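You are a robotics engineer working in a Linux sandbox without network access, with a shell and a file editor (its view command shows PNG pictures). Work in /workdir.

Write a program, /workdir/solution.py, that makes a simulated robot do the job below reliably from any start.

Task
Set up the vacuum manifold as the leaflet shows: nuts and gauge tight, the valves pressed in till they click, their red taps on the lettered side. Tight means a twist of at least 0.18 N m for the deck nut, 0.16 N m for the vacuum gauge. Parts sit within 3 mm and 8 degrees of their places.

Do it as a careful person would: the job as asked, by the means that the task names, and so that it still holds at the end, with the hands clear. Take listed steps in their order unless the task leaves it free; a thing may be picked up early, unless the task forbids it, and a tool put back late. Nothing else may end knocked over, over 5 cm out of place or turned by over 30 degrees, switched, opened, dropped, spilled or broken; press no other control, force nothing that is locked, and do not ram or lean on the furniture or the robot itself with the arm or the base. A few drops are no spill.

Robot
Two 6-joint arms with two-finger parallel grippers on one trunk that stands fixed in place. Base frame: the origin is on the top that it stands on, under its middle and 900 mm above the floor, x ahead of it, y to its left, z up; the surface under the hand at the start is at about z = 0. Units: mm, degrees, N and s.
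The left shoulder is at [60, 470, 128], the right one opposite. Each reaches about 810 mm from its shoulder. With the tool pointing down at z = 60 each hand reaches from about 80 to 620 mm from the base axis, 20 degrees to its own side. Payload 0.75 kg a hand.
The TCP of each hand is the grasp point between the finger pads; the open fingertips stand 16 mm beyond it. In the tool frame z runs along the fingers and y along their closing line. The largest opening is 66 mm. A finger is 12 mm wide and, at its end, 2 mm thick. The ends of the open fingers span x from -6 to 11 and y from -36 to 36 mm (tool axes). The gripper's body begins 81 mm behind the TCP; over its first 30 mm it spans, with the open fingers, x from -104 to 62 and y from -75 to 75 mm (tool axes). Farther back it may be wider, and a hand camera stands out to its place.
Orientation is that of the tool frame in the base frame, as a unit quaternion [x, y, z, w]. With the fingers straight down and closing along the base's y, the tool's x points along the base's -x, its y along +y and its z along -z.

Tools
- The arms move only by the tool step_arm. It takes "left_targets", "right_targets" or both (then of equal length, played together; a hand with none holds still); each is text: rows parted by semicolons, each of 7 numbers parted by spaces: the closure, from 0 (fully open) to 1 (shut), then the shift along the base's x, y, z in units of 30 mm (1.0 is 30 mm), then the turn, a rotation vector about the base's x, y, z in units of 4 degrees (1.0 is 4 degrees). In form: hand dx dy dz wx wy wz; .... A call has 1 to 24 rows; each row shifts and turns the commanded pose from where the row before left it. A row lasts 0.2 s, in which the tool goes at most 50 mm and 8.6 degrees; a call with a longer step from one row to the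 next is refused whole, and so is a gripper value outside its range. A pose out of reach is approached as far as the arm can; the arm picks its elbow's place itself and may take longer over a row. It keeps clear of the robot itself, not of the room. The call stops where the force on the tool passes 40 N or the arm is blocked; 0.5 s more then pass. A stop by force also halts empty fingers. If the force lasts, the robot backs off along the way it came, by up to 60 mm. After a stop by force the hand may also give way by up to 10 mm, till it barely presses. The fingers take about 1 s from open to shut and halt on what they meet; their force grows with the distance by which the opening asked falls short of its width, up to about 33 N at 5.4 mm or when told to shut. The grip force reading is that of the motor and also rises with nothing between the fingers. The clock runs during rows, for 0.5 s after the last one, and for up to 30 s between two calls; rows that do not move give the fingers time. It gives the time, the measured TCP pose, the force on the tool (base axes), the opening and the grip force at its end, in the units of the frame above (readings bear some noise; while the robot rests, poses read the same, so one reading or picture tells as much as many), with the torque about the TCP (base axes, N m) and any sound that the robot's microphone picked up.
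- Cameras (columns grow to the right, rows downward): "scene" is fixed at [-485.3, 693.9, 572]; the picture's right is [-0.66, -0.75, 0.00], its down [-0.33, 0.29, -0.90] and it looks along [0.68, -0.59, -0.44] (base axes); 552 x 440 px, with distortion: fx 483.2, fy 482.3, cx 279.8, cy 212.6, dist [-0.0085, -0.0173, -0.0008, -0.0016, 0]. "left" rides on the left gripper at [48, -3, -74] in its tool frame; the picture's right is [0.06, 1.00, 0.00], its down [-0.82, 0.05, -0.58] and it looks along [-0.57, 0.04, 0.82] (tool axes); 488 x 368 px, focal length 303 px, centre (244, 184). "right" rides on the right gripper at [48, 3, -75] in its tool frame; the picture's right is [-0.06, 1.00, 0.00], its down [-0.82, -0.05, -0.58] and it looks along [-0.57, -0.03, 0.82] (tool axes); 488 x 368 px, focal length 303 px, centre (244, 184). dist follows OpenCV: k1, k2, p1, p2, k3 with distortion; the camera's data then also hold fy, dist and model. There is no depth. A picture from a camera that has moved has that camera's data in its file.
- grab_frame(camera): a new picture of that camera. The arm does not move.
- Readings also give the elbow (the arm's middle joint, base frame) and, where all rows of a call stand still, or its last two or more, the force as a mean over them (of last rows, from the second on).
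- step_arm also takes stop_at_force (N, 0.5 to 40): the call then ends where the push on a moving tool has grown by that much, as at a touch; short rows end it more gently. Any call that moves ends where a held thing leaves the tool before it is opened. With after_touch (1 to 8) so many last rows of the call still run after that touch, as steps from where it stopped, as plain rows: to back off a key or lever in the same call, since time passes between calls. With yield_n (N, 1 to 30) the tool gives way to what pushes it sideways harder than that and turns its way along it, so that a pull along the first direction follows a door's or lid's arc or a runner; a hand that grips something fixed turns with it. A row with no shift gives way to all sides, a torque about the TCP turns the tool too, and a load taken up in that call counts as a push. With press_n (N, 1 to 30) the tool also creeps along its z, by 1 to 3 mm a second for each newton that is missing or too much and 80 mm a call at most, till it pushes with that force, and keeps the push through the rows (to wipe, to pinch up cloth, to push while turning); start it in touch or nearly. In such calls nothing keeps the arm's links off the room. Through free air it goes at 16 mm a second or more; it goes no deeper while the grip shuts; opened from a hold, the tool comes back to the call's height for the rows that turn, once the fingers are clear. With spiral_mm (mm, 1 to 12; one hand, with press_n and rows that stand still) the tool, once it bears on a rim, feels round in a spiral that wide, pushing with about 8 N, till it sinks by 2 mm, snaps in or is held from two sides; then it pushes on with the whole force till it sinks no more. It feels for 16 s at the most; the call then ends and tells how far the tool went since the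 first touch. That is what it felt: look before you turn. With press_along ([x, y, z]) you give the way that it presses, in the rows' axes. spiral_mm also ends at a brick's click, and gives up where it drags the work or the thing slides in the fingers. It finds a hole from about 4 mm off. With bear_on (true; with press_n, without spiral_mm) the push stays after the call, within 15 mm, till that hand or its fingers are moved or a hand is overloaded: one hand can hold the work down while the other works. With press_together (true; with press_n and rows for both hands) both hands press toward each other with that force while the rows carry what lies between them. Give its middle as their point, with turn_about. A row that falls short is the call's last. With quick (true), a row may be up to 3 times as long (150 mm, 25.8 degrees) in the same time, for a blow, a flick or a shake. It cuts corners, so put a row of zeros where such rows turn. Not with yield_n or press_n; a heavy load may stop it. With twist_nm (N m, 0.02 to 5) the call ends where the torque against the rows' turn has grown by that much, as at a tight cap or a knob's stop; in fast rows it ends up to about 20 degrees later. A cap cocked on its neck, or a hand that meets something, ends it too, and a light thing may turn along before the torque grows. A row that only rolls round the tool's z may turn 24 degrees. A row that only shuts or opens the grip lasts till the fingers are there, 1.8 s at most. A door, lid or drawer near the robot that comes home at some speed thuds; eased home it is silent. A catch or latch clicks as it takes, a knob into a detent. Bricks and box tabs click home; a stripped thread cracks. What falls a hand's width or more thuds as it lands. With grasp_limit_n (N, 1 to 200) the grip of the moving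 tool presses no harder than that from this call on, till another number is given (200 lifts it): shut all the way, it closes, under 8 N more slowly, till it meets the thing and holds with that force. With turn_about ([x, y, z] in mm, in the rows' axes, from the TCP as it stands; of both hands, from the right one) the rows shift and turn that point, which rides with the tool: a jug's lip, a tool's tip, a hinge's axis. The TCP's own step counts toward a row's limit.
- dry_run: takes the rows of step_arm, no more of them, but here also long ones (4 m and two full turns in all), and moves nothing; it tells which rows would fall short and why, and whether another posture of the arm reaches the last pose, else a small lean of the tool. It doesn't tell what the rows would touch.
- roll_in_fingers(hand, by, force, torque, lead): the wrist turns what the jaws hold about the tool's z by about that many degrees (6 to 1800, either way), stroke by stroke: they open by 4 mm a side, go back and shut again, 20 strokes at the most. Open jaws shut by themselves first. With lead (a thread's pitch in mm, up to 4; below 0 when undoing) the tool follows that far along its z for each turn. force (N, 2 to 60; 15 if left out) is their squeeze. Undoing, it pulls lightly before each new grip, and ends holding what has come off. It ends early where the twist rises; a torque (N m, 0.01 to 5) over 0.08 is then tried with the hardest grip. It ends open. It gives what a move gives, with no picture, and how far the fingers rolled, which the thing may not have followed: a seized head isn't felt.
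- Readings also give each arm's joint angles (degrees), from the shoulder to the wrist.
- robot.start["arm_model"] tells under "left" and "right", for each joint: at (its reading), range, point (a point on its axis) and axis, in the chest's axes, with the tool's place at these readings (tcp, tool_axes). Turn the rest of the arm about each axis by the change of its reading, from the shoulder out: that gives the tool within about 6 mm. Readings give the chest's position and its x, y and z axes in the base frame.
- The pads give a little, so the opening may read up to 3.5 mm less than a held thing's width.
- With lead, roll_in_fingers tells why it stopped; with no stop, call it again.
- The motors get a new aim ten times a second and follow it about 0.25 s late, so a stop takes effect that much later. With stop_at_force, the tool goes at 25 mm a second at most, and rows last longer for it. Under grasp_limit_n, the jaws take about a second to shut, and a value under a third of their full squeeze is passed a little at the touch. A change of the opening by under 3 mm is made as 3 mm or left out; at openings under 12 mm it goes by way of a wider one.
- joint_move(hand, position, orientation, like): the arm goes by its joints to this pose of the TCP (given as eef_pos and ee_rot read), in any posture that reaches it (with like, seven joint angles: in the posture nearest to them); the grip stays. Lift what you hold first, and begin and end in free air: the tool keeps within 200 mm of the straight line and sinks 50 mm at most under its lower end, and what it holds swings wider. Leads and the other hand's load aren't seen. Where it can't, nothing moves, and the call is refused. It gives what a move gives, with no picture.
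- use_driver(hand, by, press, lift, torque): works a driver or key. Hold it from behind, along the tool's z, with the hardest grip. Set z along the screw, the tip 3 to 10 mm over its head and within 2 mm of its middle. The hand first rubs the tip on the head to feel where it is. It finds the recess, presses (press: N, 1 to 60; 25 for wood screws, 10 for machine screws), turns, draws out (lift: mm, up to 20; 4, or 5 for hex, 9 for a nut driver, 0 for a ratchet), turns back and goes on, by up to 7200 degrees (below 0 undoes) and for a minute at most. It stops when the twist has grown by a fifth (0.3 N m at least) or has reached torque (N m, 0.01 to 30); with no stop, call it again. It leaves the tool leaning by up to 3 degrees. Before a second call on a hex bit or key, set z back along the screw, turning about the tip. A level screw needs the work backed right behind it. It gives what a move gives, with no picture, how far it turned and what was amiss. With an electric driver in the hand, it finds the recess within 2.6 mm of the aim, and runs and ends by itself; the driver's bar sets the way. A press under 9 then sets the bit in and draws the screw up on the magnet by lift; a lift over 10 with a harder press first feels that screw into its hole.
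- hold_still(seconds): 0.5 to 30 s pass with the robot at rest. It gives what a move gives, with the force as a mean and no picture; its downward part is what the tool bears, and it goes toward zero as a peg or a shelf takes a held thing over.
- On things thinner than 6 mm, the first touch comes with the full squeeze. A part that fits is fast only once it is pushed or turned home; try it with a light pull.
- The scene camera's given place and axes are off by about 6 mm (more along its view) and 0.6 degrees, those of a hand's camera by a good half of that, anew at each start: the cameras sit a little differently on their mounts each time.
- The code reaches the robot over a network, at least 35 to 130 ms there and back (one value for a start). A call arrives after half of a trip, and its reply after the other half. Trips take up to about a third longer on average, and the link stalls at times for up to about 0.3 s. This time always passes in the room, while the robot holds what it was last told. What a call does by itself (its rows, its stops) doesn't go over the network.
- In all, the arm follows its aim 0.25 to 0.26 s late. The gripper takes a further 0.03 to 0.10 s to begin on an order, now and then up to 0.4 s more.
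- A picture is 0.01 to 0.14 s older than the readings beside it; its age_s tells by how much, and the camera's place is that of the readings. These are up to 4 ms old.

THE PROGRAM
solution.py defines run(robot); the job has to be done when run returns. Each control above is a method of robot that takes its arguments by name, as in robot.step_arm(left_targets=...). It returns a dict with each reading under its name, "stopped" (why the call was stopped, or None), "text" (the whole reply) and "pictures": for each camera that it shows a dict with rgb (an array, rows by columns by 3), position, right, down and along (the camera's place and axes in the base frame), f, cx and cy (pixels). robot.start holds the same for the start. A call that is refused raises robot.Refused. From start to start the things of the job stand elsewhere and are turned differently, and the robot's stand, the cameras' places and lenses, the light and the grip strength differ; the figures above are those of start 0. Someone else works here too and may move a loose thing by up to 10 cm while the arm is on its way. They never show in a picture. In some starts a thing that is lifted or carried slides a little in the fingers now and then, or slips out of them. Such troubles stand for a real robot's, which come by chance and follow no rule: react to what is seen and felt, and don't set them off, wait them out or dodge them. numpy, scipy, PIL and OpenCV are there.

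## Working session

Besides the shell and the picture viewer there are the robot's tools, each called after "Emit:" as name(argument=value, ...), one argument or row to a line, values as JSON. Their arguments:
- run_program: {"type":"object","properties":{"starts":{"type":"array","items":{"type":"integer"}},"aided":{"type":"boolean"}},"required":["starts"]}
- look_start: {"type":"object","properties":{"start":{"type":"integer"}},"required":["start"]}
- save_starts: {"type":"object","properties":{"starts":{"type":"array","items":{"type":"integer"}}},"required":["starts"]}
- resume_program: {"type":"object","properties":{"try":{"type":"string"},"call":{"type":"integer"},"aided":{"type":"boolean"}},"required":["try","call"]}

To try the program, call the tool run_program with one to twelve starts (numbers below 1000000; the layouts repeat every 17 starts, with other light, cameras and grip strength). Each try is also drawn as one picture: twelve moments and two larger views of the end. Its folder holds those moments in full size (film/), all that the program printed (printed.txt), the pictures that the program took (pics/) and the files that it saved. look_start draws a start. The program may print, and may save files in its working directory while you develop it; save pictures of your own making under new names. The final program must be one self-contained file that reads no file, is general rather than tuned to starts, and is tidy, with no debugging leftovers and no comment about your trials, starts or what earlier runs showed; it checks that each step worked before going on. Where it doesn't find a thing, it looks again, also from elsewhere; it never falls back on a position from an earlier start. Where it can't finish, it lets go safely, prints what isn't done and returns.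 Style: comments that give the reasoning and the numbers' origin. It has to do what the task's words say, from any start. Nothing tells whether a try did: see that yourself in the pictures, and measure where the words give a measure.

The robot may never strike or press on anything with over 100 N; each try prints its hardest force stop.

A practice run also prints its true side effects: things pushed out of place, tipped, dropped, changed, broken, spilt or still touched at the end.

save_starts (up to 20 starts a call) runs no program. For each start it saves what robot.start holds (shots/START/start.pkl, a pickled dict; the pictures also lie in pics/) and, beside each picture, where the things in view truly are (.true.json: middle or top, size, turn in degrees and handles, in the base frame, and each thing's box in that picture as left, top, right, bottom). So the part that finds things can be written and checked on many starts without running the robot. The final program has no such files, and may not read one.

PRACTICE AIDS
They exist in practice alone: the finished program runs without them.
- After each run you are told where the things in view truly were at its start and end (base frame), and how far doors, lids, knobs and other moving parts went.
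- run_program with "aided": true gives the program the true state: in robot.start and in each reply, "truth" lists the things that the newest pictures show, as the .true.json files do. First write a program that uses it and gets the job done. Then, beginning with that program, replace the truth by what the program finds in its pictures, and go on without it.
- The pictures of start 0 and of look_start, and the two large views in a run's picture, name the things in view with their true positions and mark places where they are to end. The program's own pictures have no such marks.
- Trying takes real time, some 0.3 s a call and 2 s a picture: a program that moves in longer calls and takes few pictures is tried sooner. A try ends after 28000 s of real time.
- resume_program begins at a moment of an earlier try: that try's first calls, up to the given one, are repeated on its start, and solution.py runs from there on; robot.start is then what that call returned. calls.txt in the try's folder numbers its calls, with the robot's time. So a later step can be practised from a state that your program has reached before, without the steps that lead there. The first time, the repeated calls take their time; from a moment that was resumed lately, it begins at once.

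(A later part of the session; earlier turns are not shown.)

```bash
cd /workdir; cat src/e_arm.py
```

```text
# ---------------------------------------------------------------------------- the arms

JOINTS = [0, 1, 3, 4, 5, 6]                   # the third of the seven readings is a dummy
FULL_OPENING = 66.0
# Friction holds each joint back by this much (degrees) in the way that it last moved; measured
# from the readings of moves to and fro.
FRICTION_LAG = np.array([.14, .97, .52, .16, .28, .2])
# The arm is straight at an elbow reading of 11.  The command lies some 6 mm beyond the sagging
# arm, so moves keep 8 mm of stretch in hand and plans 20 mm.
ELBOW_MOVING, ELBOW_PLANNED = 30.0, 41.0

# What the hands keep off, as boxes in their frames, with room for the ways in which the robot may
# stand: the trunk, which leans back, the arms' feet, the leaflet, the shelf, and things under it.
FIXTURES = [(np.eye(4), np.array(corners, float)) for corners in (
    ((-45, -45, 0), (45, 45, 100)), ((-200, -25, 0), (5, 25, 250)), ((-200, -25, 0), (-30, 25, 700)),
    ((-50, 360, 0), (170, 580, 10)), ((5, 415, 0), (115, 525, 200)),
    ((-50, -580, 0), (170, -360, 10)), ((5, -525, 0), (115, -415, 200)),
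    ((470, -900, 300), (900, 900, 360)), ((550, -900, 0), (900, 900, 300)),
    ((475, -380, 0), (900, -230, 70)))]
FIXTURES.append((at(388, 90, 0, -6) @ frame(rotation_of([0, 20 * DEG, 0])), np.array([(0, -235, 0), (200, 240, 320)])))


def hand_points(opening):
    """Points on the fingers, the gripper's body, its camera and the wrist, in the tool frame."""
    fingers = np.vstack([finger_outline(opening, side)[:6] for side in (-1, 1)])
    body = [*product((-50, 0, 50), (-75, 0, 75), [-81]), *product((-104, 62), (-30, 30), (-81, -130))]
    wrist = list(product((-30, 30), (-30, 30), (-180, -230)))
    return np.vstack([fingers, (fingers[:-1] + fingers[1:]) / 2, body, (62, 0, -65), wrist])


def distance(points, boxes):
    """How far the nearest point is from these boxes; below zero inside one."""
    nearest = np.inf
    for pose, (low, high) in boxes:
        local = apply(inv(pose), points)
        out = np.maximum(low - local, local - high)
        inside = np.minimum(out[:, :2].max(1), 0) * (out[:, 2] < 0)
        nearest = min(nearest, (np.linalg.norm(np.maximum(out, 0), axis=1) + inside).min())
    return nearest


class Linkage(Node):
    """An arm's joints.  Its states are each joint's offset and its give under gravity."""

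    def __init__(self, world, model, chest):
        super().__init__(world)
        self.give_slot = world.new_states(6)
        self.offset, self.give = np.zeros(6), np.zeros(6)
        self.axes = np.array(model["axis"])[JOINTS]
        self.axes /= np.linalg.norm(self.axes, axis=1)[:, None]
        self.shoulder = np.array(model["point"][1]) + UP * chest[2]
        self.points = np.array(model["point"])[JOINTS] - model["point"][1]
        self.zero = self.angles = np.array(model["at"])[JOINTS]
        self.limits = np.array(model["range"])[JOINTS]
        self.tool = frame(Rotation.from_matrix(np.array(model["tool_axes"]).T).as_matrix(),
                          np.subtract(model["tcp"], model["point"][1]))
        # The task tells of errors of 2 to 6 degrees at the hand, which change with the load.
        self.parent = Node(world).put(None, frame(None, self.shoulder), spread((7, 7, 4), .4))
        self.loosen(np.full(6, 2.0))
        world.cov[self.give_slot, self.give_slot] = np.eye(6) * .5 ** 2

    def chain(self, angles):
        """From the shoulder: the tool's pose, the joints' axes and points on them."""
        pose, axes, points = np.eye(4), [], []
        for axis, point, turn in zip(self.axes, self.points, (angles - self.zero) * DEG):
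            axes.append(pose[:3, :3] @ axis)
            points.append(apply(pose, point))
            rotation = rotation_of(axis * turn)
            pose = pose @ frame(rotation, point - rotation @ point)
        return pose @ self.tool, np.array(axes), np.array(points)

    def load(self, angles):
        """Gravity's torque on each joint in N m, from rough masses of the links and the hand."""
        tool, axes, points = self.chain(angles)
        masses = ((.8, (points[1] + points[2]) / 2, 2), (.7, (points[2] + points[4]) / 2, 3),
                  (.4, points[4], 4), (.9, apply(tool, (0, 0, -110)), 6))
        torque = np.zeros(6)
        for mass, centre, joints in masses:
            lever = centre - points[:joints]
            torque[:joints] += mass * (axes[:joints, 1] * lever[:, 0] - axes[:joints, 0] * lever[:, 1])
        return torque * 9.81e-3

    def bent(self, angles):
        return angles + self.offset + self.give * self.load(angles)

    def read_pose(self, angles):
        """The tool's pose as the robot reads it at these angles."""
        return frame(None, self.shoulder) @ self.chain(angles)[0]

    def pose(self, angles=None):
        return self.parent.pose() @ self.chain(self.bent(self.angles if angles is None else angles))[0]

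    def jacobian(self):
        _, axes, points = self.chain(self.bent(self.angles))
        turns = adjoint(self.parent.pose()) @ np.c_[np.cross(points, axes), axes].T * DEG
        matrix = self.parent.jacobian()
        matrix[:, self.slot], matrix[:, self.give_slot] = turns, turns * self.load(self.angles)
        return matrix

    def nudge(self, change):
        self.offset, self.give = self.offset + change[self.slot], self.give + change[self.give_slot]

    def rates(self, angles):
        """The tool's shift and turn for a degree of each joint."""
        tool, axes, points = self.chain(angles)
        return np.c_[np.cross(axes, tool[:3, 3] - points), axes].T * DEG

    def solve(self, target, angles, pose_at):
        """The angles near these at which pose_at gives the target; None if there are none."""
        for _ in range(40):
            miss = gap(pose_at(angles), target)
            if np.abs(miss / spread(.01, .005)).max() < 1:
                return angles
            step = np.linalg.lstsq(self.rates(angles), miss, rcond=None)[0]
            angles = angles + step / max(1, np.abs(step).max() / 20)
        return None


class Arm:
    """Moves a hand to true poses, and keeps the estimate in step with its readings."""

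    def __init__(self, robot, world, side):
        self.robot, self.world, self.side = robot, world, side
        self.links = Linkage(world, robot.start["arm_model"][side], robot.start["chest position"])
        self.tool = Node(world).put(self.links, np.eye(4), self.UNMODELLED)
        self.closure, self.held, self.heard = 0.0, None, ""
        self.note(robot.start)
        self.last_view = self.top = self.links.angles
        self.commanded = self.links.read_pose(self.links.angles)[:3, :3]
        data = robot.start["pictures"][side]
        self.mount = inv(self.links.read_pose(self.links.angles)) @ self.camera_pose(data)
        self.camera = Node(world).put(self.tool, self.mount, spread((2, 2, 4), .35))
        self.fit_fingers(Picture(data))

    # What the joints' model leaves unexplained; it changes over about 100 mm of travel.
    UNMODELLED = spread(.7, .2)

    @staticmethod
    def camera_pose(data):
        axes = np.array([data["right"], data["down"], data["along"]]).T
        return frame(Rotation.from_matrix(axes).as_matrix(), data["position"])

    def note(self, reply):
        """Take in a reply's readings; the TCP's is finer than the angles', so it refines them."""
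        angles = np.array(reply[self.side + "_joint angles"])[JOINTS]
        rates = self.links.rates(angles)[:3]
        miss = reply[self.side + "_eef_pos"] - self.links.read_pose(angles)[:3, 3]
        self.links.angles = angles + rates.T @ np.linalg.solve(rates @ rates.T + np.eye(3), miss)
        self.opening = reply[self.side + "_gripper_width"]
        self.reply = reply
        self.heard += reply["text"].partition("heard:")[2].partition("\n")[0]

    def fit_fingers(self, picture):
        """The fingers are fixed to the tool, so their outline tells where the camera sits."""
        points, along, outward = [], [], []
        for side in (-1, 1):
            outline = finger_outline(self.opening, side)
            for k, count, out in ((0, 30, -side), (1, 12, -side), (3, 30, side)):
                points.extend(np.linspace(outline[k], outline[k + 1], count + 2)[1:-1])
                along += [outline[k + 1] - outline[k]] * count
                outward += [(0, out, 0)] * count
        points, along, outward = np.array(points), np.array(along), np.array(outward)

        def sight():
            pixels, normal = picture.normals(inv(self.camera.local), points, along / 50, outward)
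            ok = picture.shows(pixels)
            return {self.tool: (points[ok], pixels[ok], normal[ok], np.full(ok.sum(), DARK))}

        self.world.fit(picture, self.camera, sight, (30, 20, 12, 6, 3, 2))

    def pose(self):
        return self.tool.pose()

    def outline(self):
        """Points on the hand and on what it holds, in the tool frame."""
        load = self.held.stack() if self.held else []
        return np.vstack([hand_points(self.opening)] + [apply(inv(self.pose()) @ part.pose(), part.shape.rows[::4, :3])
                                                        for part in load])

    def photo(self):
        """A new picture.  The unmodelled error fades with the way gone since the last one."""
        data = self.robot.grab_frame(camera=self.side)["pictures"][self.side]
        way = gap(self.links.read_pose(self.last_view), self.links.read_pose(self.links.angles))
        kept = .97 * np.exp(-np.square(way / spread(100, 25)).sum())
        self.last_view = self.links.angles
        self.tool.local = exp(kept * gap(np.eye(4), self.tool.local))
        self.world.cov[self.tool.slot] *= kept
        self.world.cov[:, self.tool.slot] *= kept
        self.tool.loosen(self.UNMODELLED * np.sqrt(1 - kept ** 2))
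        picture = Picture(data)
        picture.mask_fingers(inv(self.camera.local), self.opening)
        return picture

    def angles_for(self, target, near=None):
        """The readings at which the tool is truly at the target, or None out of reach."""
        links = self.links
        angles = links.solve(target @ inv(self.tool.local), links.angles if near is None else near,
                             links.pose)
        if angles is None or angles[2] < ELBOW_MOVING or (angles < links.limits[:, 0] + 2).any() \
                or (angles > links.limits[:, 1] - 2).any():
            return None
        return angles

    def send(self, steps, **options):
        """Play these shifts and turns as rows; False if a wanted stop ended them."""
        for first in range(0, len(steps), 24):
            rows = steps[first:first + 24]
            text = ";".join(" ".join(f"{v:.5f}" for v in (self.closure, *row / spread(30, 4)))
                            for row in rows)
            self.note(self.robot.step_arm(**{self.side + "_targets": text}, **options))
            for row in rows:
                self.commanded = rotation_of(row[3:]) @ self.commanded
            stopped, short = self.reply["stopped"], "out of reach" in self.reply["text"]
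            if stopped or short:
                self.commanded = self.links.read_pose(self.links.angles)[:3, :3]
            if self.held and self.opening < .6 * self.held.hold.width:
                raise Trouble(f"the {self.held.name} slipped out of the fingers")
            if short or stopped and not options:
                raise Trouble(f"the {self.side} arm did not get there: {stopped or 'out of reach'}")
            if stopped:
                return False
        return True

    def play(self, commands, **options):
        """Lead the command through these joint angles."""
        steps, last = [], self.links.read_pose(self.links.angles)
        for command in commands:
            pose = self.links.read_pose(command)
            step, last = gap(last, pose), pose
            parts = int(max(np.linalg.norm(step[:3]) / 48, np.linalg.norm(step[3:]) / DEG / 8.4)) + 1
            steps += [step / parts] * parts
        return self.send(steps, **options)

    def follow(self, path, **options):
        """Go through these joint angles, each command leading its joint by the friction's lag.

        The lead is taken back at the end, or else the joints would creep on.
        """
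        angles, commands, run, lag = self.links.angles, [], np.zeros(6), np.zeros(6)
        for ahead in path:
            turn = ahead - angles
            run = np.where(run * turn >= 0, run + turn, turn)
            lag = np.where(np.abs(run) > .04, FRICTION_LAG * np.sign(run), lag)
            commands.append(ahead + lag)
            angles = ahead
        return self.play(commands + [commands[-1], angles], **options)

    def line(self, targets, step):
        """Joint angles along straight lines through true poses, at most step mm apart."""
        pose, path = self.pose(), [self.links.angles]
        for target in targets:
            way = gap(pose, target)
            rows = max(np.linalg.norm(way[:3]) / step, np.linalg.norm(way[3:]) / DEG / 7)
            for share in np.linspace(0, 1, int(rows + .99) + 1)[1:]:
                between = frame(rotation_of(way[3:] * share) @ pose[:3, :3], pose[:3, 3] + way[:3] * share)
                path.append(self.angles_for(between, path[-1]))
                if path[-1] is None:
                    raise Trouble(f"the {self.side} arm cannot reach {between[:3, 3].round()}")
            pose = target
        return path[1:] or path

    def move(self, *targets, step=35.0, **options):
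        return self.follow(self.line(targets, step), **options)

    def glide(self, target, step=2.5, **options):
        """Go on towards a pose with no lead, as the joints are sliding that way already."""
        return self.play(self.line([target], step), **options)

    def approach(self, target, point=(0, 0, 15), aside=4.0):
        """Come down onto a pose with a point of the tool on its mark to about 0.7 mm.

        Small moves to and fro vanish in the friction.  So the way is a slant on which the waist
        slides too, in stages that each make up for most of the miss; the rest of it is noise.
        Returns False if something holds the hand up.
        """
        side = np.cross(UP, target[:3, 3] - self.links.shoulder)
        slant = 20 * UP + aside * side / np.linalg.norm(side)
        mark = frame(None, slant) @ target @ at(*point)
        self.move(mark @ inv(at(*point)))
        self.top = self.links.angles
        for share in (.6, .33, .13, 0):
            pose = self.pose() @ at(*point)
            miss = gap(pose, mark) * np.repeat([.75, .5], 3)
            ahead = frame(None, share * slant) @ target @ at(*point)
            aim = frame(rotation_of(miss[3:]) @ pose[:3, :3], pose[:3, 3] + miss[:3] + gap(mark, ahead)[:3])
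            self.glide(aim @ inv(at(*point)))
            mark = ahead
            if share < .6 and gap(mark, self.pose() @ at(*point))[2] > 7:     # friction may take the first
                return False
        return True

    def relax(self):
        """Take back the lag that the joints built up in an approach, so that they stay put."""
        turn = self.links.angles - self.top
        self.play([self.links.angles - np.clip(turn, -FRICTION_LAG, FRICTION_LAG)])

    def press(self, force):
        """Push straight down, and ease off again, or the soft arm would lunge when let go.

        Under a load from below the hand swings outwards; a lead of one in eight cancels the side force.
        """
        inward = (self.links.shoulder - self.pose()[:3, 3]) * (1, 1, 0)
        turn = self.links.read_pose(self.links.angles)[:3, :3] @ self.pose()[:3, :3].T
        way = turn @ (.125 * inward / np.linalg.norm(inward) - UP)
        for push, rows in ((force, 10), (1, 6)):
            self.send([np.zeros(6)] * rows, press_n=push, press_along=way.tolist())

    def roll(self, angle, step=23.0, **options):
        """Turn the last joint alone, clockwise from above.

        That takes the commanded axis of the tool; the measured one sags by a degree or two.
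        """
        rows = int(abs(angle) / step) + 1
        return self.send([np.r_[0, 0, 0, self.commanded[:, 2] * angle * DEG / rows]] * rows, **options)

    def rolled(self):
        """How far the last joint stands clockwise from the middle of its range."""
        return self.links.angles[5] * np.sign(self.links.axes[5] @ self.links.tool[:3, 2])

    def posture_for(self, target):
        """The readings for a pose with the elbow up and the wrist unflipped, or None."""
        x, y, _ = apply(target, (0, 0, -200)) - self.links.shoulder     # the wrist is 200 mm back
        waist = self.links.axes[0, 2] * np.arctan2(y, x) / DEG
        angles = self.angles_for(target, np.array([waist, 0, 70, 0, 90, 0]))
        return angles if angles is not None and angles[2] > ELBOW_PLANNED else None

    def raised(self, pose, height):
        """A pose lifted to this height, and drawn towards the shoulder for reach and room."""
        inward = (self.links.shoulder - pose[:3, 3]) * (1, 1, 0)
        best, most, points = None, -np.inf, self.outline()
        for share in np.arange(0, .3, .03):
            lifted = frame(None, UP * max(height - pose[2, 3], 0) + share * inward) @ pose
            room = min(distance(apply(lifted, points), FIXTURES), 15)
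            if room > most and self.posture_for(lifted) is not None:
                best, most = lifted, room
        if best is None:
            raise Trouble(f"the {self.side} arm cannot reach {pose[:3, 3].round()}")
        return best

    def travel(self, target, height):
        """Rise to this height, swing over the target by the joints, and sink onto it."""
        start, end = self.raised(self.pose(), height), self.raised(target, height)
        first, last = self.posture_for(start), self.posture_for(end)
        way = [start]
        for share in np.linspace(0, 1, 2 + int(np.abs(last - first).max() / 20))[1:-1]:
            between = self.links.pose(first + share * (last - first)) @ self.tool.local
            way.append(self.raised(between, min(start[2, 3], end[2, 3])))
        self.move(*way, end, target)

    def set_opening(self, opening, **options):
        self.closure = float(np.clip(1 - opening / FULL_OPENING, 0, 1))
        self.play([self.links.angles], **options)
```

```bash
cd /workdir; cat src/f_bench.py src/g_hands.py
```

```text
# ---------------------------------------------------------------------------- finding things

BENCH_LOW, BENCH_HIGH = np.array([10, -440]), np.array([540, 610])     # where the hands can work
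ON_BENCH = spread((25, 25, .2), (.1, .1, 8))       # just found: only the bench's plane is certain
NUDGED = spread((2, 2, .1), (.03, .03, .7))        # what a touch does to a loose thing
IN_RACK = spread(.4, (1.5, 1.5, 3))
# Each arm's views (x, y, z, yaw) of its half of the bench; they overlap and differ in direction.
VIEWS = {"left": ((250, 330, 230, -90), (260, 380, 220, 0), (320, 440, 220, 90), (330, 300, 240, 90),
                  (140, 140, 210, 0), (260, 200, 240, -90), (330, 200, 240, -140)),
         "right": ((250, -160, 260, 90), (250, -260, 260, 90), (250, -350, 260, 90),
                   (330, -240, 200, 0), (260, -260, 200, 170), (330, -230, 200, -70),
                   (200, -120, 200, 20))}
PARKED = {"left": (300, 380, 220, 0), "right": (300, -380, 220, 30)}

# How a part is gripped: the height of the finger tips on it, the opening beforehand, what the
# opening then reads, where the camera may look (in the part's axes) and how the tool may lean.
Hold = namedtuple("Hold", "z opening width yaws leans", defaults=[(0,)])
ROUND = tuple(range(-180, 180, 15))
STAND_OFF = at(15, 0, -80)                    # from this far back the camera sees the part whole


def grip_pose(hold, yaw, lean):
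    """The tool in the part's frame.  The tips end 17 mm beyond the TCP, 2.4 mm off its axis."""
    return pointing(0, 0, hold.z, yaw, lean) @ at(-2.4, 0, -17)


class Bench:
    """The things of the job, and the ways to find them."""

    def __init__(self, robot):
        self.robot, self.world = robot, World()
        world = self.world
        self.base = Node(world, "manifold base", base_shape())
        self.deck = Node(world, "deck", deck_shape(), Hold(2.5, 66, 57.6, (0, 180)))
        # The trough is held by its middle wall; leaning, the camera sees past the fingers.
        self.trough = Node(world, "waste trough", trough_shape(), Hold(27, 36, 11, (-90, 90), (20,)))
        self.gauge = Node(world, "gauge", gauge_shape(), Hold(14, 66, 42, ROUND, (0, 20)))
        self.rack = Node(world, "valve rack", rack_shape(45))
        self.funnel_rack = Node(world, "funnel rack", rack_shape(22.3), Hold(4, 62, 44, (0, 180)))
        self.nuts = [Node(world, f"nut {k + 1}", nut_shape(), Hold(3, 46, 24.8, ROUND)) for k in range(2)]
        self.valves, self.columns, self.funnels = (
            [Node(world, f"{name} {k + 1}", shape, hold) for k in range(4)] for name, shape, hold in (
                ("valve", valve_shape(), Hold(24, 32, 13, (90,))),
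                ("column", column_shape(), Hold(19, 32, 13, ROUND)),
                ("funnel", funnel_shape(), Hold(33, 40, 21.2, ROUND, (15, 25)))))
        self.homes, self.racked = {}, {self.rack: {}, self.funnel_rack: {}}
        for k, x in enumerate(RACK_HOLES):
            self.racked[self.rack][self.valves[k]] = at(x, -22.5, 8.2, -90)
            self.racked[self.rack][self.columns[k]] = at(x, 22.5, 8.2)
            self.racked[self.funnel_rack][self.funnels[k]] = at(x, 0, 5)
        self.left, self.right = Arm(robot, world, "left"), Arm(robot, world, "right")

    def other(self, arm):
        return self.right if arm is self.left else self.left

    def park(self, arm):
        if np.hypot(*(arm.pose()[:2, 3] - PARKED[arm.side][:2])) > 20:
            arm.travel(pointing(*PARKED[arm.side]), self.safe_height(arm))

    def look(self, arm, wanted=None, ignored=None):
        """Take a picture and learn from it; returns it with the agreement of the parts seen."""
        picture = arm.photo()
        return picture, self.world.update(picture, arm.camera, wanted, ignored)

    def turns_of(self, thing):
        """The turns that a search has to try, given the thing's symmetry."""
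        if thing.hold and thing.hold.yaws is ROUND:
            return [0]
        if thing in (self.base, self.rack) and not thing.known:
            return np.arange(-180, 180, 2.5)
        return yaw_of(thing.pose()) * thing.known + np.arange(-90, 90, 2.5)

    def find(self, thing, arm, picture):
        """Search a picture for a thing on the bench, and keep the place that fits best."""
        world, camera = self.world, arm.camera.pose()
        before, turns = world.save(), self.turns_of(thing)
        places = [at(*thing.pose()[:2, 3], 0, yaw_of(thing.pose()))] * thing.known
        if not thing.known:
            for part, local in self.racked.get(thing, {}).items():
                part.put(thing, local, IN_RACK)
        stack = thing.put(None, np.eye(4), ON_BENCH).stack()
        middle = camera[:2, 3] + 200 * camera[:2, 2]
        low, high = np.maximum(middle - 280, BENCH_LOW), np.minimum(middle + 280, BENCH_HIGH)
        places += picture.scan(camera, [(part.shape, part.pose()) for part in stack
                                        if part.pose()[2, 3] < STUD_TOP], low, high, turns)
        if thing is self.base:                # its body looks the same from both ends
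            places += [place @ at(2 * BODY_X, yaw=180) for place in places]
        unplaced, best, best_score = world.save(), None, 0
        for place in places:
            thing.put(None, place, ON_BENCH)
            shown, met = sum((world.match(picture, arm.camera, stack, .6) or {}).values(), np.zeros(2))
            free = self.clearance(thing.pose()[None, :3, 3] + UP, stack, []) > 0
            if free and met > 35 and met - .5 * shown > best_score:
                best, best_score = world.save(), met - .5 * shown
            world.restore(unplaced)
        world.restore(best or before)
        return best is not None

    def search(self, arm, things, views):
        """Look from view to view until these things are found."""
        for view in views:
            arm.travel(pointing(*view), max(view[2], self.safe_height(arm)))
            picture, _ = self.look(arm)
            things = [thing for thing in things if not self.find(thing, arm, picture)]
            if not things:
                return
        raise Trouble("cannot find the " + " and the ".join(thing.name for thing in things))

    def views_of(self, arm, place):
        """Views from several sides that have this place on the bench in their middle."""
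        outward = place - arm.links.shoulder
        yaws = np.arctan2(outward[1], outward[0]) / DEG + np.array([0, 70, -70, 140, -140])
        back = max(110, np.hypot(*outward[:2]) - 480)
        views = [(*apply(at(*place[:2], 0, yaw), (-back, 0, 190)), yaw) for yaw in yaws]
        return [view for view in views if arm.posture_for(pointing(*view)) is not None
                and self.clearance(apply(pointing(*view), hand_points(FULL_OPENING)), []) > 15]

    def in_place(self, arm, thing):
        """Whether a loose thing still stands where it was; if not, it is found again."""
        thing.loosen(NUDGED)
        was = thing.pose()
        picture, counts = self.look(arm, thing)
        if thing in counts:
            return np.linalg.norm(gap(was, thing.pose())[:3]) < 15
        if arm.held:                          # what it holds blocks this camera's view
            self.park(arm)
            self.relocate(self.other(arm), thing)
            self.park(self.other(arm))
        elif not self.find(thing, arm, picture):
            self.relocate(arm, thing)
        return False

    def relocate(self, arm, thing):
        arm.set_opening(FULL_OPENING)
        self.search(arm, [thing], self.views_of(arm, thing.pose()[:3, 3]) + list(VIEWS[arm.side]))

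    def safe_height(self, arm):
        """A height of the TCP at which the fingers and their load pass 30 mm over all parts."""
        load = arm.held.stack() if arm.held else []
        tops = [part.pose()[2, 3] + part.shape.corners()[1, 2] for part in self.world.parts()
                if not part.root().parent]
        hang = [arm.pose()[2, 3] - part.pose()[2, 3] for part in load]
        return max(tops + [STUD_TOP]) + max(hang + [20]) + 30

    def clearance(self, points, ignored, fixtures=FIXTURES):
        """How far these points stay from all that stands on the bench."""
        return distance(points, fixtures + [(part.pose(), part.shape.corners()) for part in self.world.parts()
                                            if part not in ignored and not part.root().parent])

    def best_grip(self, arm, part, pose, ignored):
        """The grip on a part at this pose that is in reach and leaves most room: merit, grip."""
        best, hand = (-np.inf, None), hand_points(part.hold.opening)
        for lean in part.hold.leans:
            for yaw in part.hold.yaws:
                grip = grip_pose(part.hold, yaw, lean)
                tool = pose @ grip
                # Beyond 20 mm more room is of no use; then an upright, unwound wrist is better.
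                room = min(self.clearance(apply(tool, hand), ignored), distance(apply(tool @ STAND_OFF, hand), FIXTURES), 20)
                if room - lean / 5 > best[0]:
                    angles = arm.posture_for(tool @ STAND_OFF)
                    if angles is not None and arm.posture_for(at(z=45) @ tool) is not None:
                        best = max(best, (room - lean / 5 - abs(angles[5]) / 50, grip), key=lambda b: b[0])
        return best


# ---------------------------------------------------------------------------- handling things

PADS = at(2.4, 0, 8)                          # the middle of the grip, in the tool frame
SETTLED = spread(.05, (.4, .4, .5))           # the push fits have some play
SHIFTED = spread((1, .4, 1), (1, 3, 2))       # between flat pads a part mainly rocks and slides


def heading(pose):
    """Where a tool's camera looks."""
    return wrap(yaw_of(pose) + 180)


class Hands(Bench):
    """Picking up, setting down and fitting."""

    def check_hold(self, arm):
        """Look how the part sits in the fingers now."""
        part, picture = arm.held, arm.photo()
        for scale in (1, 3):
            part.loosen(SHIFTED * scale, inv(part.local) @ PADS)
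            if self.world.match(picture, arm.camera, part.stack()):
                return picture
        raise Trouble(f"the {part.name} does not show in the fingers")

    def pick(self, arm, part):
        hold = part.hold
        if arm.held is part:
            return
        for _ in range(6):
            grip = self.best_grip(arm, part, part.pose(), part.stack() or [part])[1]
            if grip is None:
                raise Trouble(f"the {part.name} is out of the {arm.side} arm's reach")
            arm.travel(part.pose() @ grip @ STAND_OFF, self.safe_height(arm))
            arm.set_opening(hold.opening, grasp_limit_n=200)
            if not self.in_place(arm, part.root()):
                continue
            arm.move(at(z=20) @ part.pose() @ grip @ at(z=-12))
            if not self.in_place(arm, part.root()):
                continue
            if arm.approach(at(z=9) @ part.pose() @ grip):
                if arm.glide(part.pose() @ grip, stop_at_force=12):
                    arm.relax()
                arm.set_opening(0)
            if abs(arm.opening - hold.width) < 3:
                part.hand_to(arm.tool, spread(.8, .5))
                arm.held = part
                return
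            arm.set_opening(hold.opening)
            arm.move(at(z=50) @ arm.pose(), step=15)
        raise Trouble(f"cannot get hold of the {part.name}")

    def lift(self, arm, height=40):
        arm.move(at(z=height) @ arm.pose(), step=12)
        self.check_hold(arm)

    def release(self, arm, parent):
        """Open the fingers, and draw them off upwards."""
        part, arm.held = arm.held, None
        part.hand_to(parent, spread(1, 2))
        arm.set_opening(min(part.hold.width + 13, part.hold.opening))
        arm.move(at(z=45) @ arm.pose(), step=12)

    def lower(self, arm, place, force):
        """Sink until the held part bears on something; returns its height over this place.

        The joints' friction can pass for a touch, so it goes on as long as it gets any lower.
        """
        part, height = arm.held, np.inf
        for _ in range(4):
            below = at(z=-9) @ place @ inv(part.local)
            if height < np.inf:
                below = at(z=-9 - height) @ arm.pose()
            arm.glide(below, stop_at_force=force)
            height, before = gap(place, part.pose())[2], height
            if height < 2.5 or height > before - 1:
                break
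        return height

    def set_down(self, arm, spot):
        """Carry the held thing to a spot on the bench; just over the bench if that way is free."""
        thing = arm.held
        self.lift(arm, 10)
        above = at(z=10) @ spot @ inv(thing.local)
        way = gap(arm.pose(), above)
        points = arm.outline()
        if min(self.clearance(apply(frame(None, share * way[:3]) @ arm.pose(), points), [])
               for share in np.linspace(0, 1, 12)) > 10 + np.linalg.norm(way[3:]) * 150:
            arm.move(above, step=15)
        else:
            arm.travel(above, self.safe_height(arm))
        self.check_hold(arm)
        self.lower(arm, spot, 6)
        self.release(arm, None)
        thing.put(None, at(*thing.pose()[:2, 3], 0, yaw_of(thing.pose())), NUDGED)
        self.in_place(arm, thing)

    def relay_spot(self, thing):
        """A free spot where the right hand can set down what it holds and the left can work."""
        stack, hand, offers = thing.stack(), hand_points(thing.hold.opening), []
        # The right hand should face the middle; a long thing is to lie across the arms' way.
        yaw = yaw_of(thing.pose())
        yaw -= wrap(heading(self.right.pose()) - 70) if thing.hold.yaws is ROUND else wrap(yaw, 180)
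        for x, y in product(range(130, 340, 20), range(-170, 50, 10)):
            spot = at(x, y, 0, yaw)
            room = min(self.clearance(apply(spot, thing.shape.rows[::4, :3]), stack),
                       self.clearance(apply(spot @ inv(thing.local), hand), stack))
            far = max(np.hypot(*(arm.links.shoulder[:2] - (x, y))) for arm in (self.left, self.right))
            if room > 12:
                offers.append((far - 2 * min(room, 35) - min(x, 170), x, y))
        best, most = None, -10
        for _, x, y in sorted(offers)[:60]:
            spot = at(x, y, 0, yaw)
            if most < 10 and self.right.posture_for(at(z=60) @ spot @ inv(thing.local)) is not None:
                merit = min(self.best_grip(self.left, part, spot @ inv(thing.pose()) @ part.pose(), stack)[0]
                            for part in stack[1:] or stack)
                best, most = (spot, merit) if merit > most else (best, most)
        if best is None:
            raise Trouble(f"there is no free spot to pass the {thing.name} to the left hand")
        return best

    def pass_left(self, thing):
        """The right hand moves a thing to where the left hand can take it, or take from it."""
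        self.park(self.left)
        self.pick(self.right, thing)
        self.homes.setdefault(thing, at(*thing.pose()[:2, 3], 0, yaw_of(thing.pose())))
        self.set_down(self.right, self.relay_spot(thing))

    def take(self, arm, part):
        """Get a part into this hand, with the other's help if it is too far off."""
        if arm.held is part:
            return
        if not part.known:
            for view in self.views_of(arm, part.pose()[:3, 3] * (1, 1, 0)):
                arm.set_opening(FULL_OPENING)
                arm.travel(pointing(*view), self.safe_height(arm))
                self.look(arm)
            raise SystemError("lost")
        if arm is self.left and (self.right.held or self.best_grip(arm, part, part.pose(), part.root().stack())[1] is None):
            self.pass_left(part.root())
        self.park(self.other(arm))
        self.pick(arm, part)
        self.lift(arm)

    def fit(self, arm, goal):
        """Put the held part into its seat, turned to suit the camera as far as its symmetry allows."""
        part, support, seat, depth, facing = arm.held, goal.support, goal.seat, goal.depth, goal.facing
        turn = yaw_of(self.base.pose()) + facing - heading(support.pose() @ seat @ inv(part.local))
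        if part.hold.yaws is not ROUND:
            turn -= wrap(turn, 360 / len(part.hold.yaws))
        seat = seat @ at(yaw=turn)

        def place():
            """Upright, whatever the lean of the part below."""
            pose = support.pose() @ seat
            return at(*pose[:3, 3], yaw_of(pose))

        def tool(height, shift=(0, 0)):
            return frame(None, self.base.pose()[:3, :3] @ (*shift, height)) @ place() @ inv(part.local)

        bias, sighted = np.zeros(3), False
        for attempt in range(12):
            if not sighted:
                arm.travel(tool(depth + 45, goal.aside or (0, 0)), self.safe_height(arm))
                self.check_hold(arm)
                if goal.aside and not self.in_place(arm, self.base):
                    continue
            arm.move(tool(depth + 20))
            sighted = self.base in self.world.update(self.check_hold(arm), arm.camera, goal.aside and self.base)
            # The fits leave about a millimetre.  Each approach misses by chance, so take a good one.
            for _ in range(4):
                arm.approach(frame(None, bias) @ tool(depth + 1.5), part.local[:3, 3], 7)
                if np.linalg.norm((gap(place(), part.pose())[:3] - bias)[:2]) < .75:
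                    break
            if self.lower(arm, frame(None, bias) @ place(), 6) < goal.rest:
                return
            # It bears on a rim.  Aim at the other side first, and then all round.
            bias = apply(at(yaw=137 * attempt), gap(part.pose(), place())[:3] * (1, 1, 0))
            bias *= goal.slack / np.linalg.norm(bias)
            arm.move(at(z=12) @ arm.pose(), step=6)
            self.base.loosen(NUDGED / 3)
        raise Trouble(f"the {part.name} does not go into its place")

    def seated(self, arm, part, seat):
        """Look whether a part that was let go sits where it should."""
        part.put(part.parent, seat, spread((.7, .7, 3), (3, 3, 5)))
        self.base.loosen(NUDGED)
        for other in self.valves + self.columns + self.funnels:
            other.loosen(SETTLED)
        picture, counts = self.look(arm, self.base, part)
        found = self.base in counts and self.world.match(picture, arm.camera, [part])
        miss = gap(seat, part.local)
        return found and np.linalg.norm(miss[:3]) < 2 and np.linalg.norm(miss[3:]) < 7 * DEG

    def screw(self, arm, part, seat, tips):
        """Run a nut or the gauge down its thread, stroke by stroke, and tighten it.

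        Off the wrist's axis a gripped part would drag the base round, so each grip is aimed anew.
        """
        def grip():
            return pointing(*apply(self.base.pose() @ seat, UP * tips), heading(arm.pose())) @ at(-.5, 0, -17)

        def regrip(rolled, force):
            arm.set_opening(part.hold.opening)
            arm.roll(rolled - arm.rolled())
            part.loosen(spread((.05, .05, 1), .01))
            self.base.loosen(NUDGED)
            if not self.in_place(arm, self.base):
                raise Trouble("the base has moved")
            for _ in range(3):
                if np.abs(gap(arm.pose() @ at(z=15), grip() @ at(z=15)) / spread((1.3, 1.3, 3.5), 1.5)).max() < 1:
                    break
                arm.approach(grip(), aside=6)
                arm.relax()
            arm.set_opening(0, grasp_limit_n=force)

        for _ in range(14):
            regrip(-160, 18)
            # A stroke takes it 0.9 mm down.  The last ones are slow, as a stop comes 0.25 s late.
            if arm.roll(160 - arm.rolled(), 23 if gap(seat, part.local)[2] > 2.3 else 7, twist_nm=.12):
                part.local = at(z=-.9) @ part.local
                continue
            regrip(-100, 200)
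            if not arm.roll(57, 2.5, twist_nm=.25):
                arm.set_opening(part.hold.opening)
                return arm.move(at(z=45) @ arm.pose(), step=12)
        raise Trouble(f"the {part.name} does not get tight")
```

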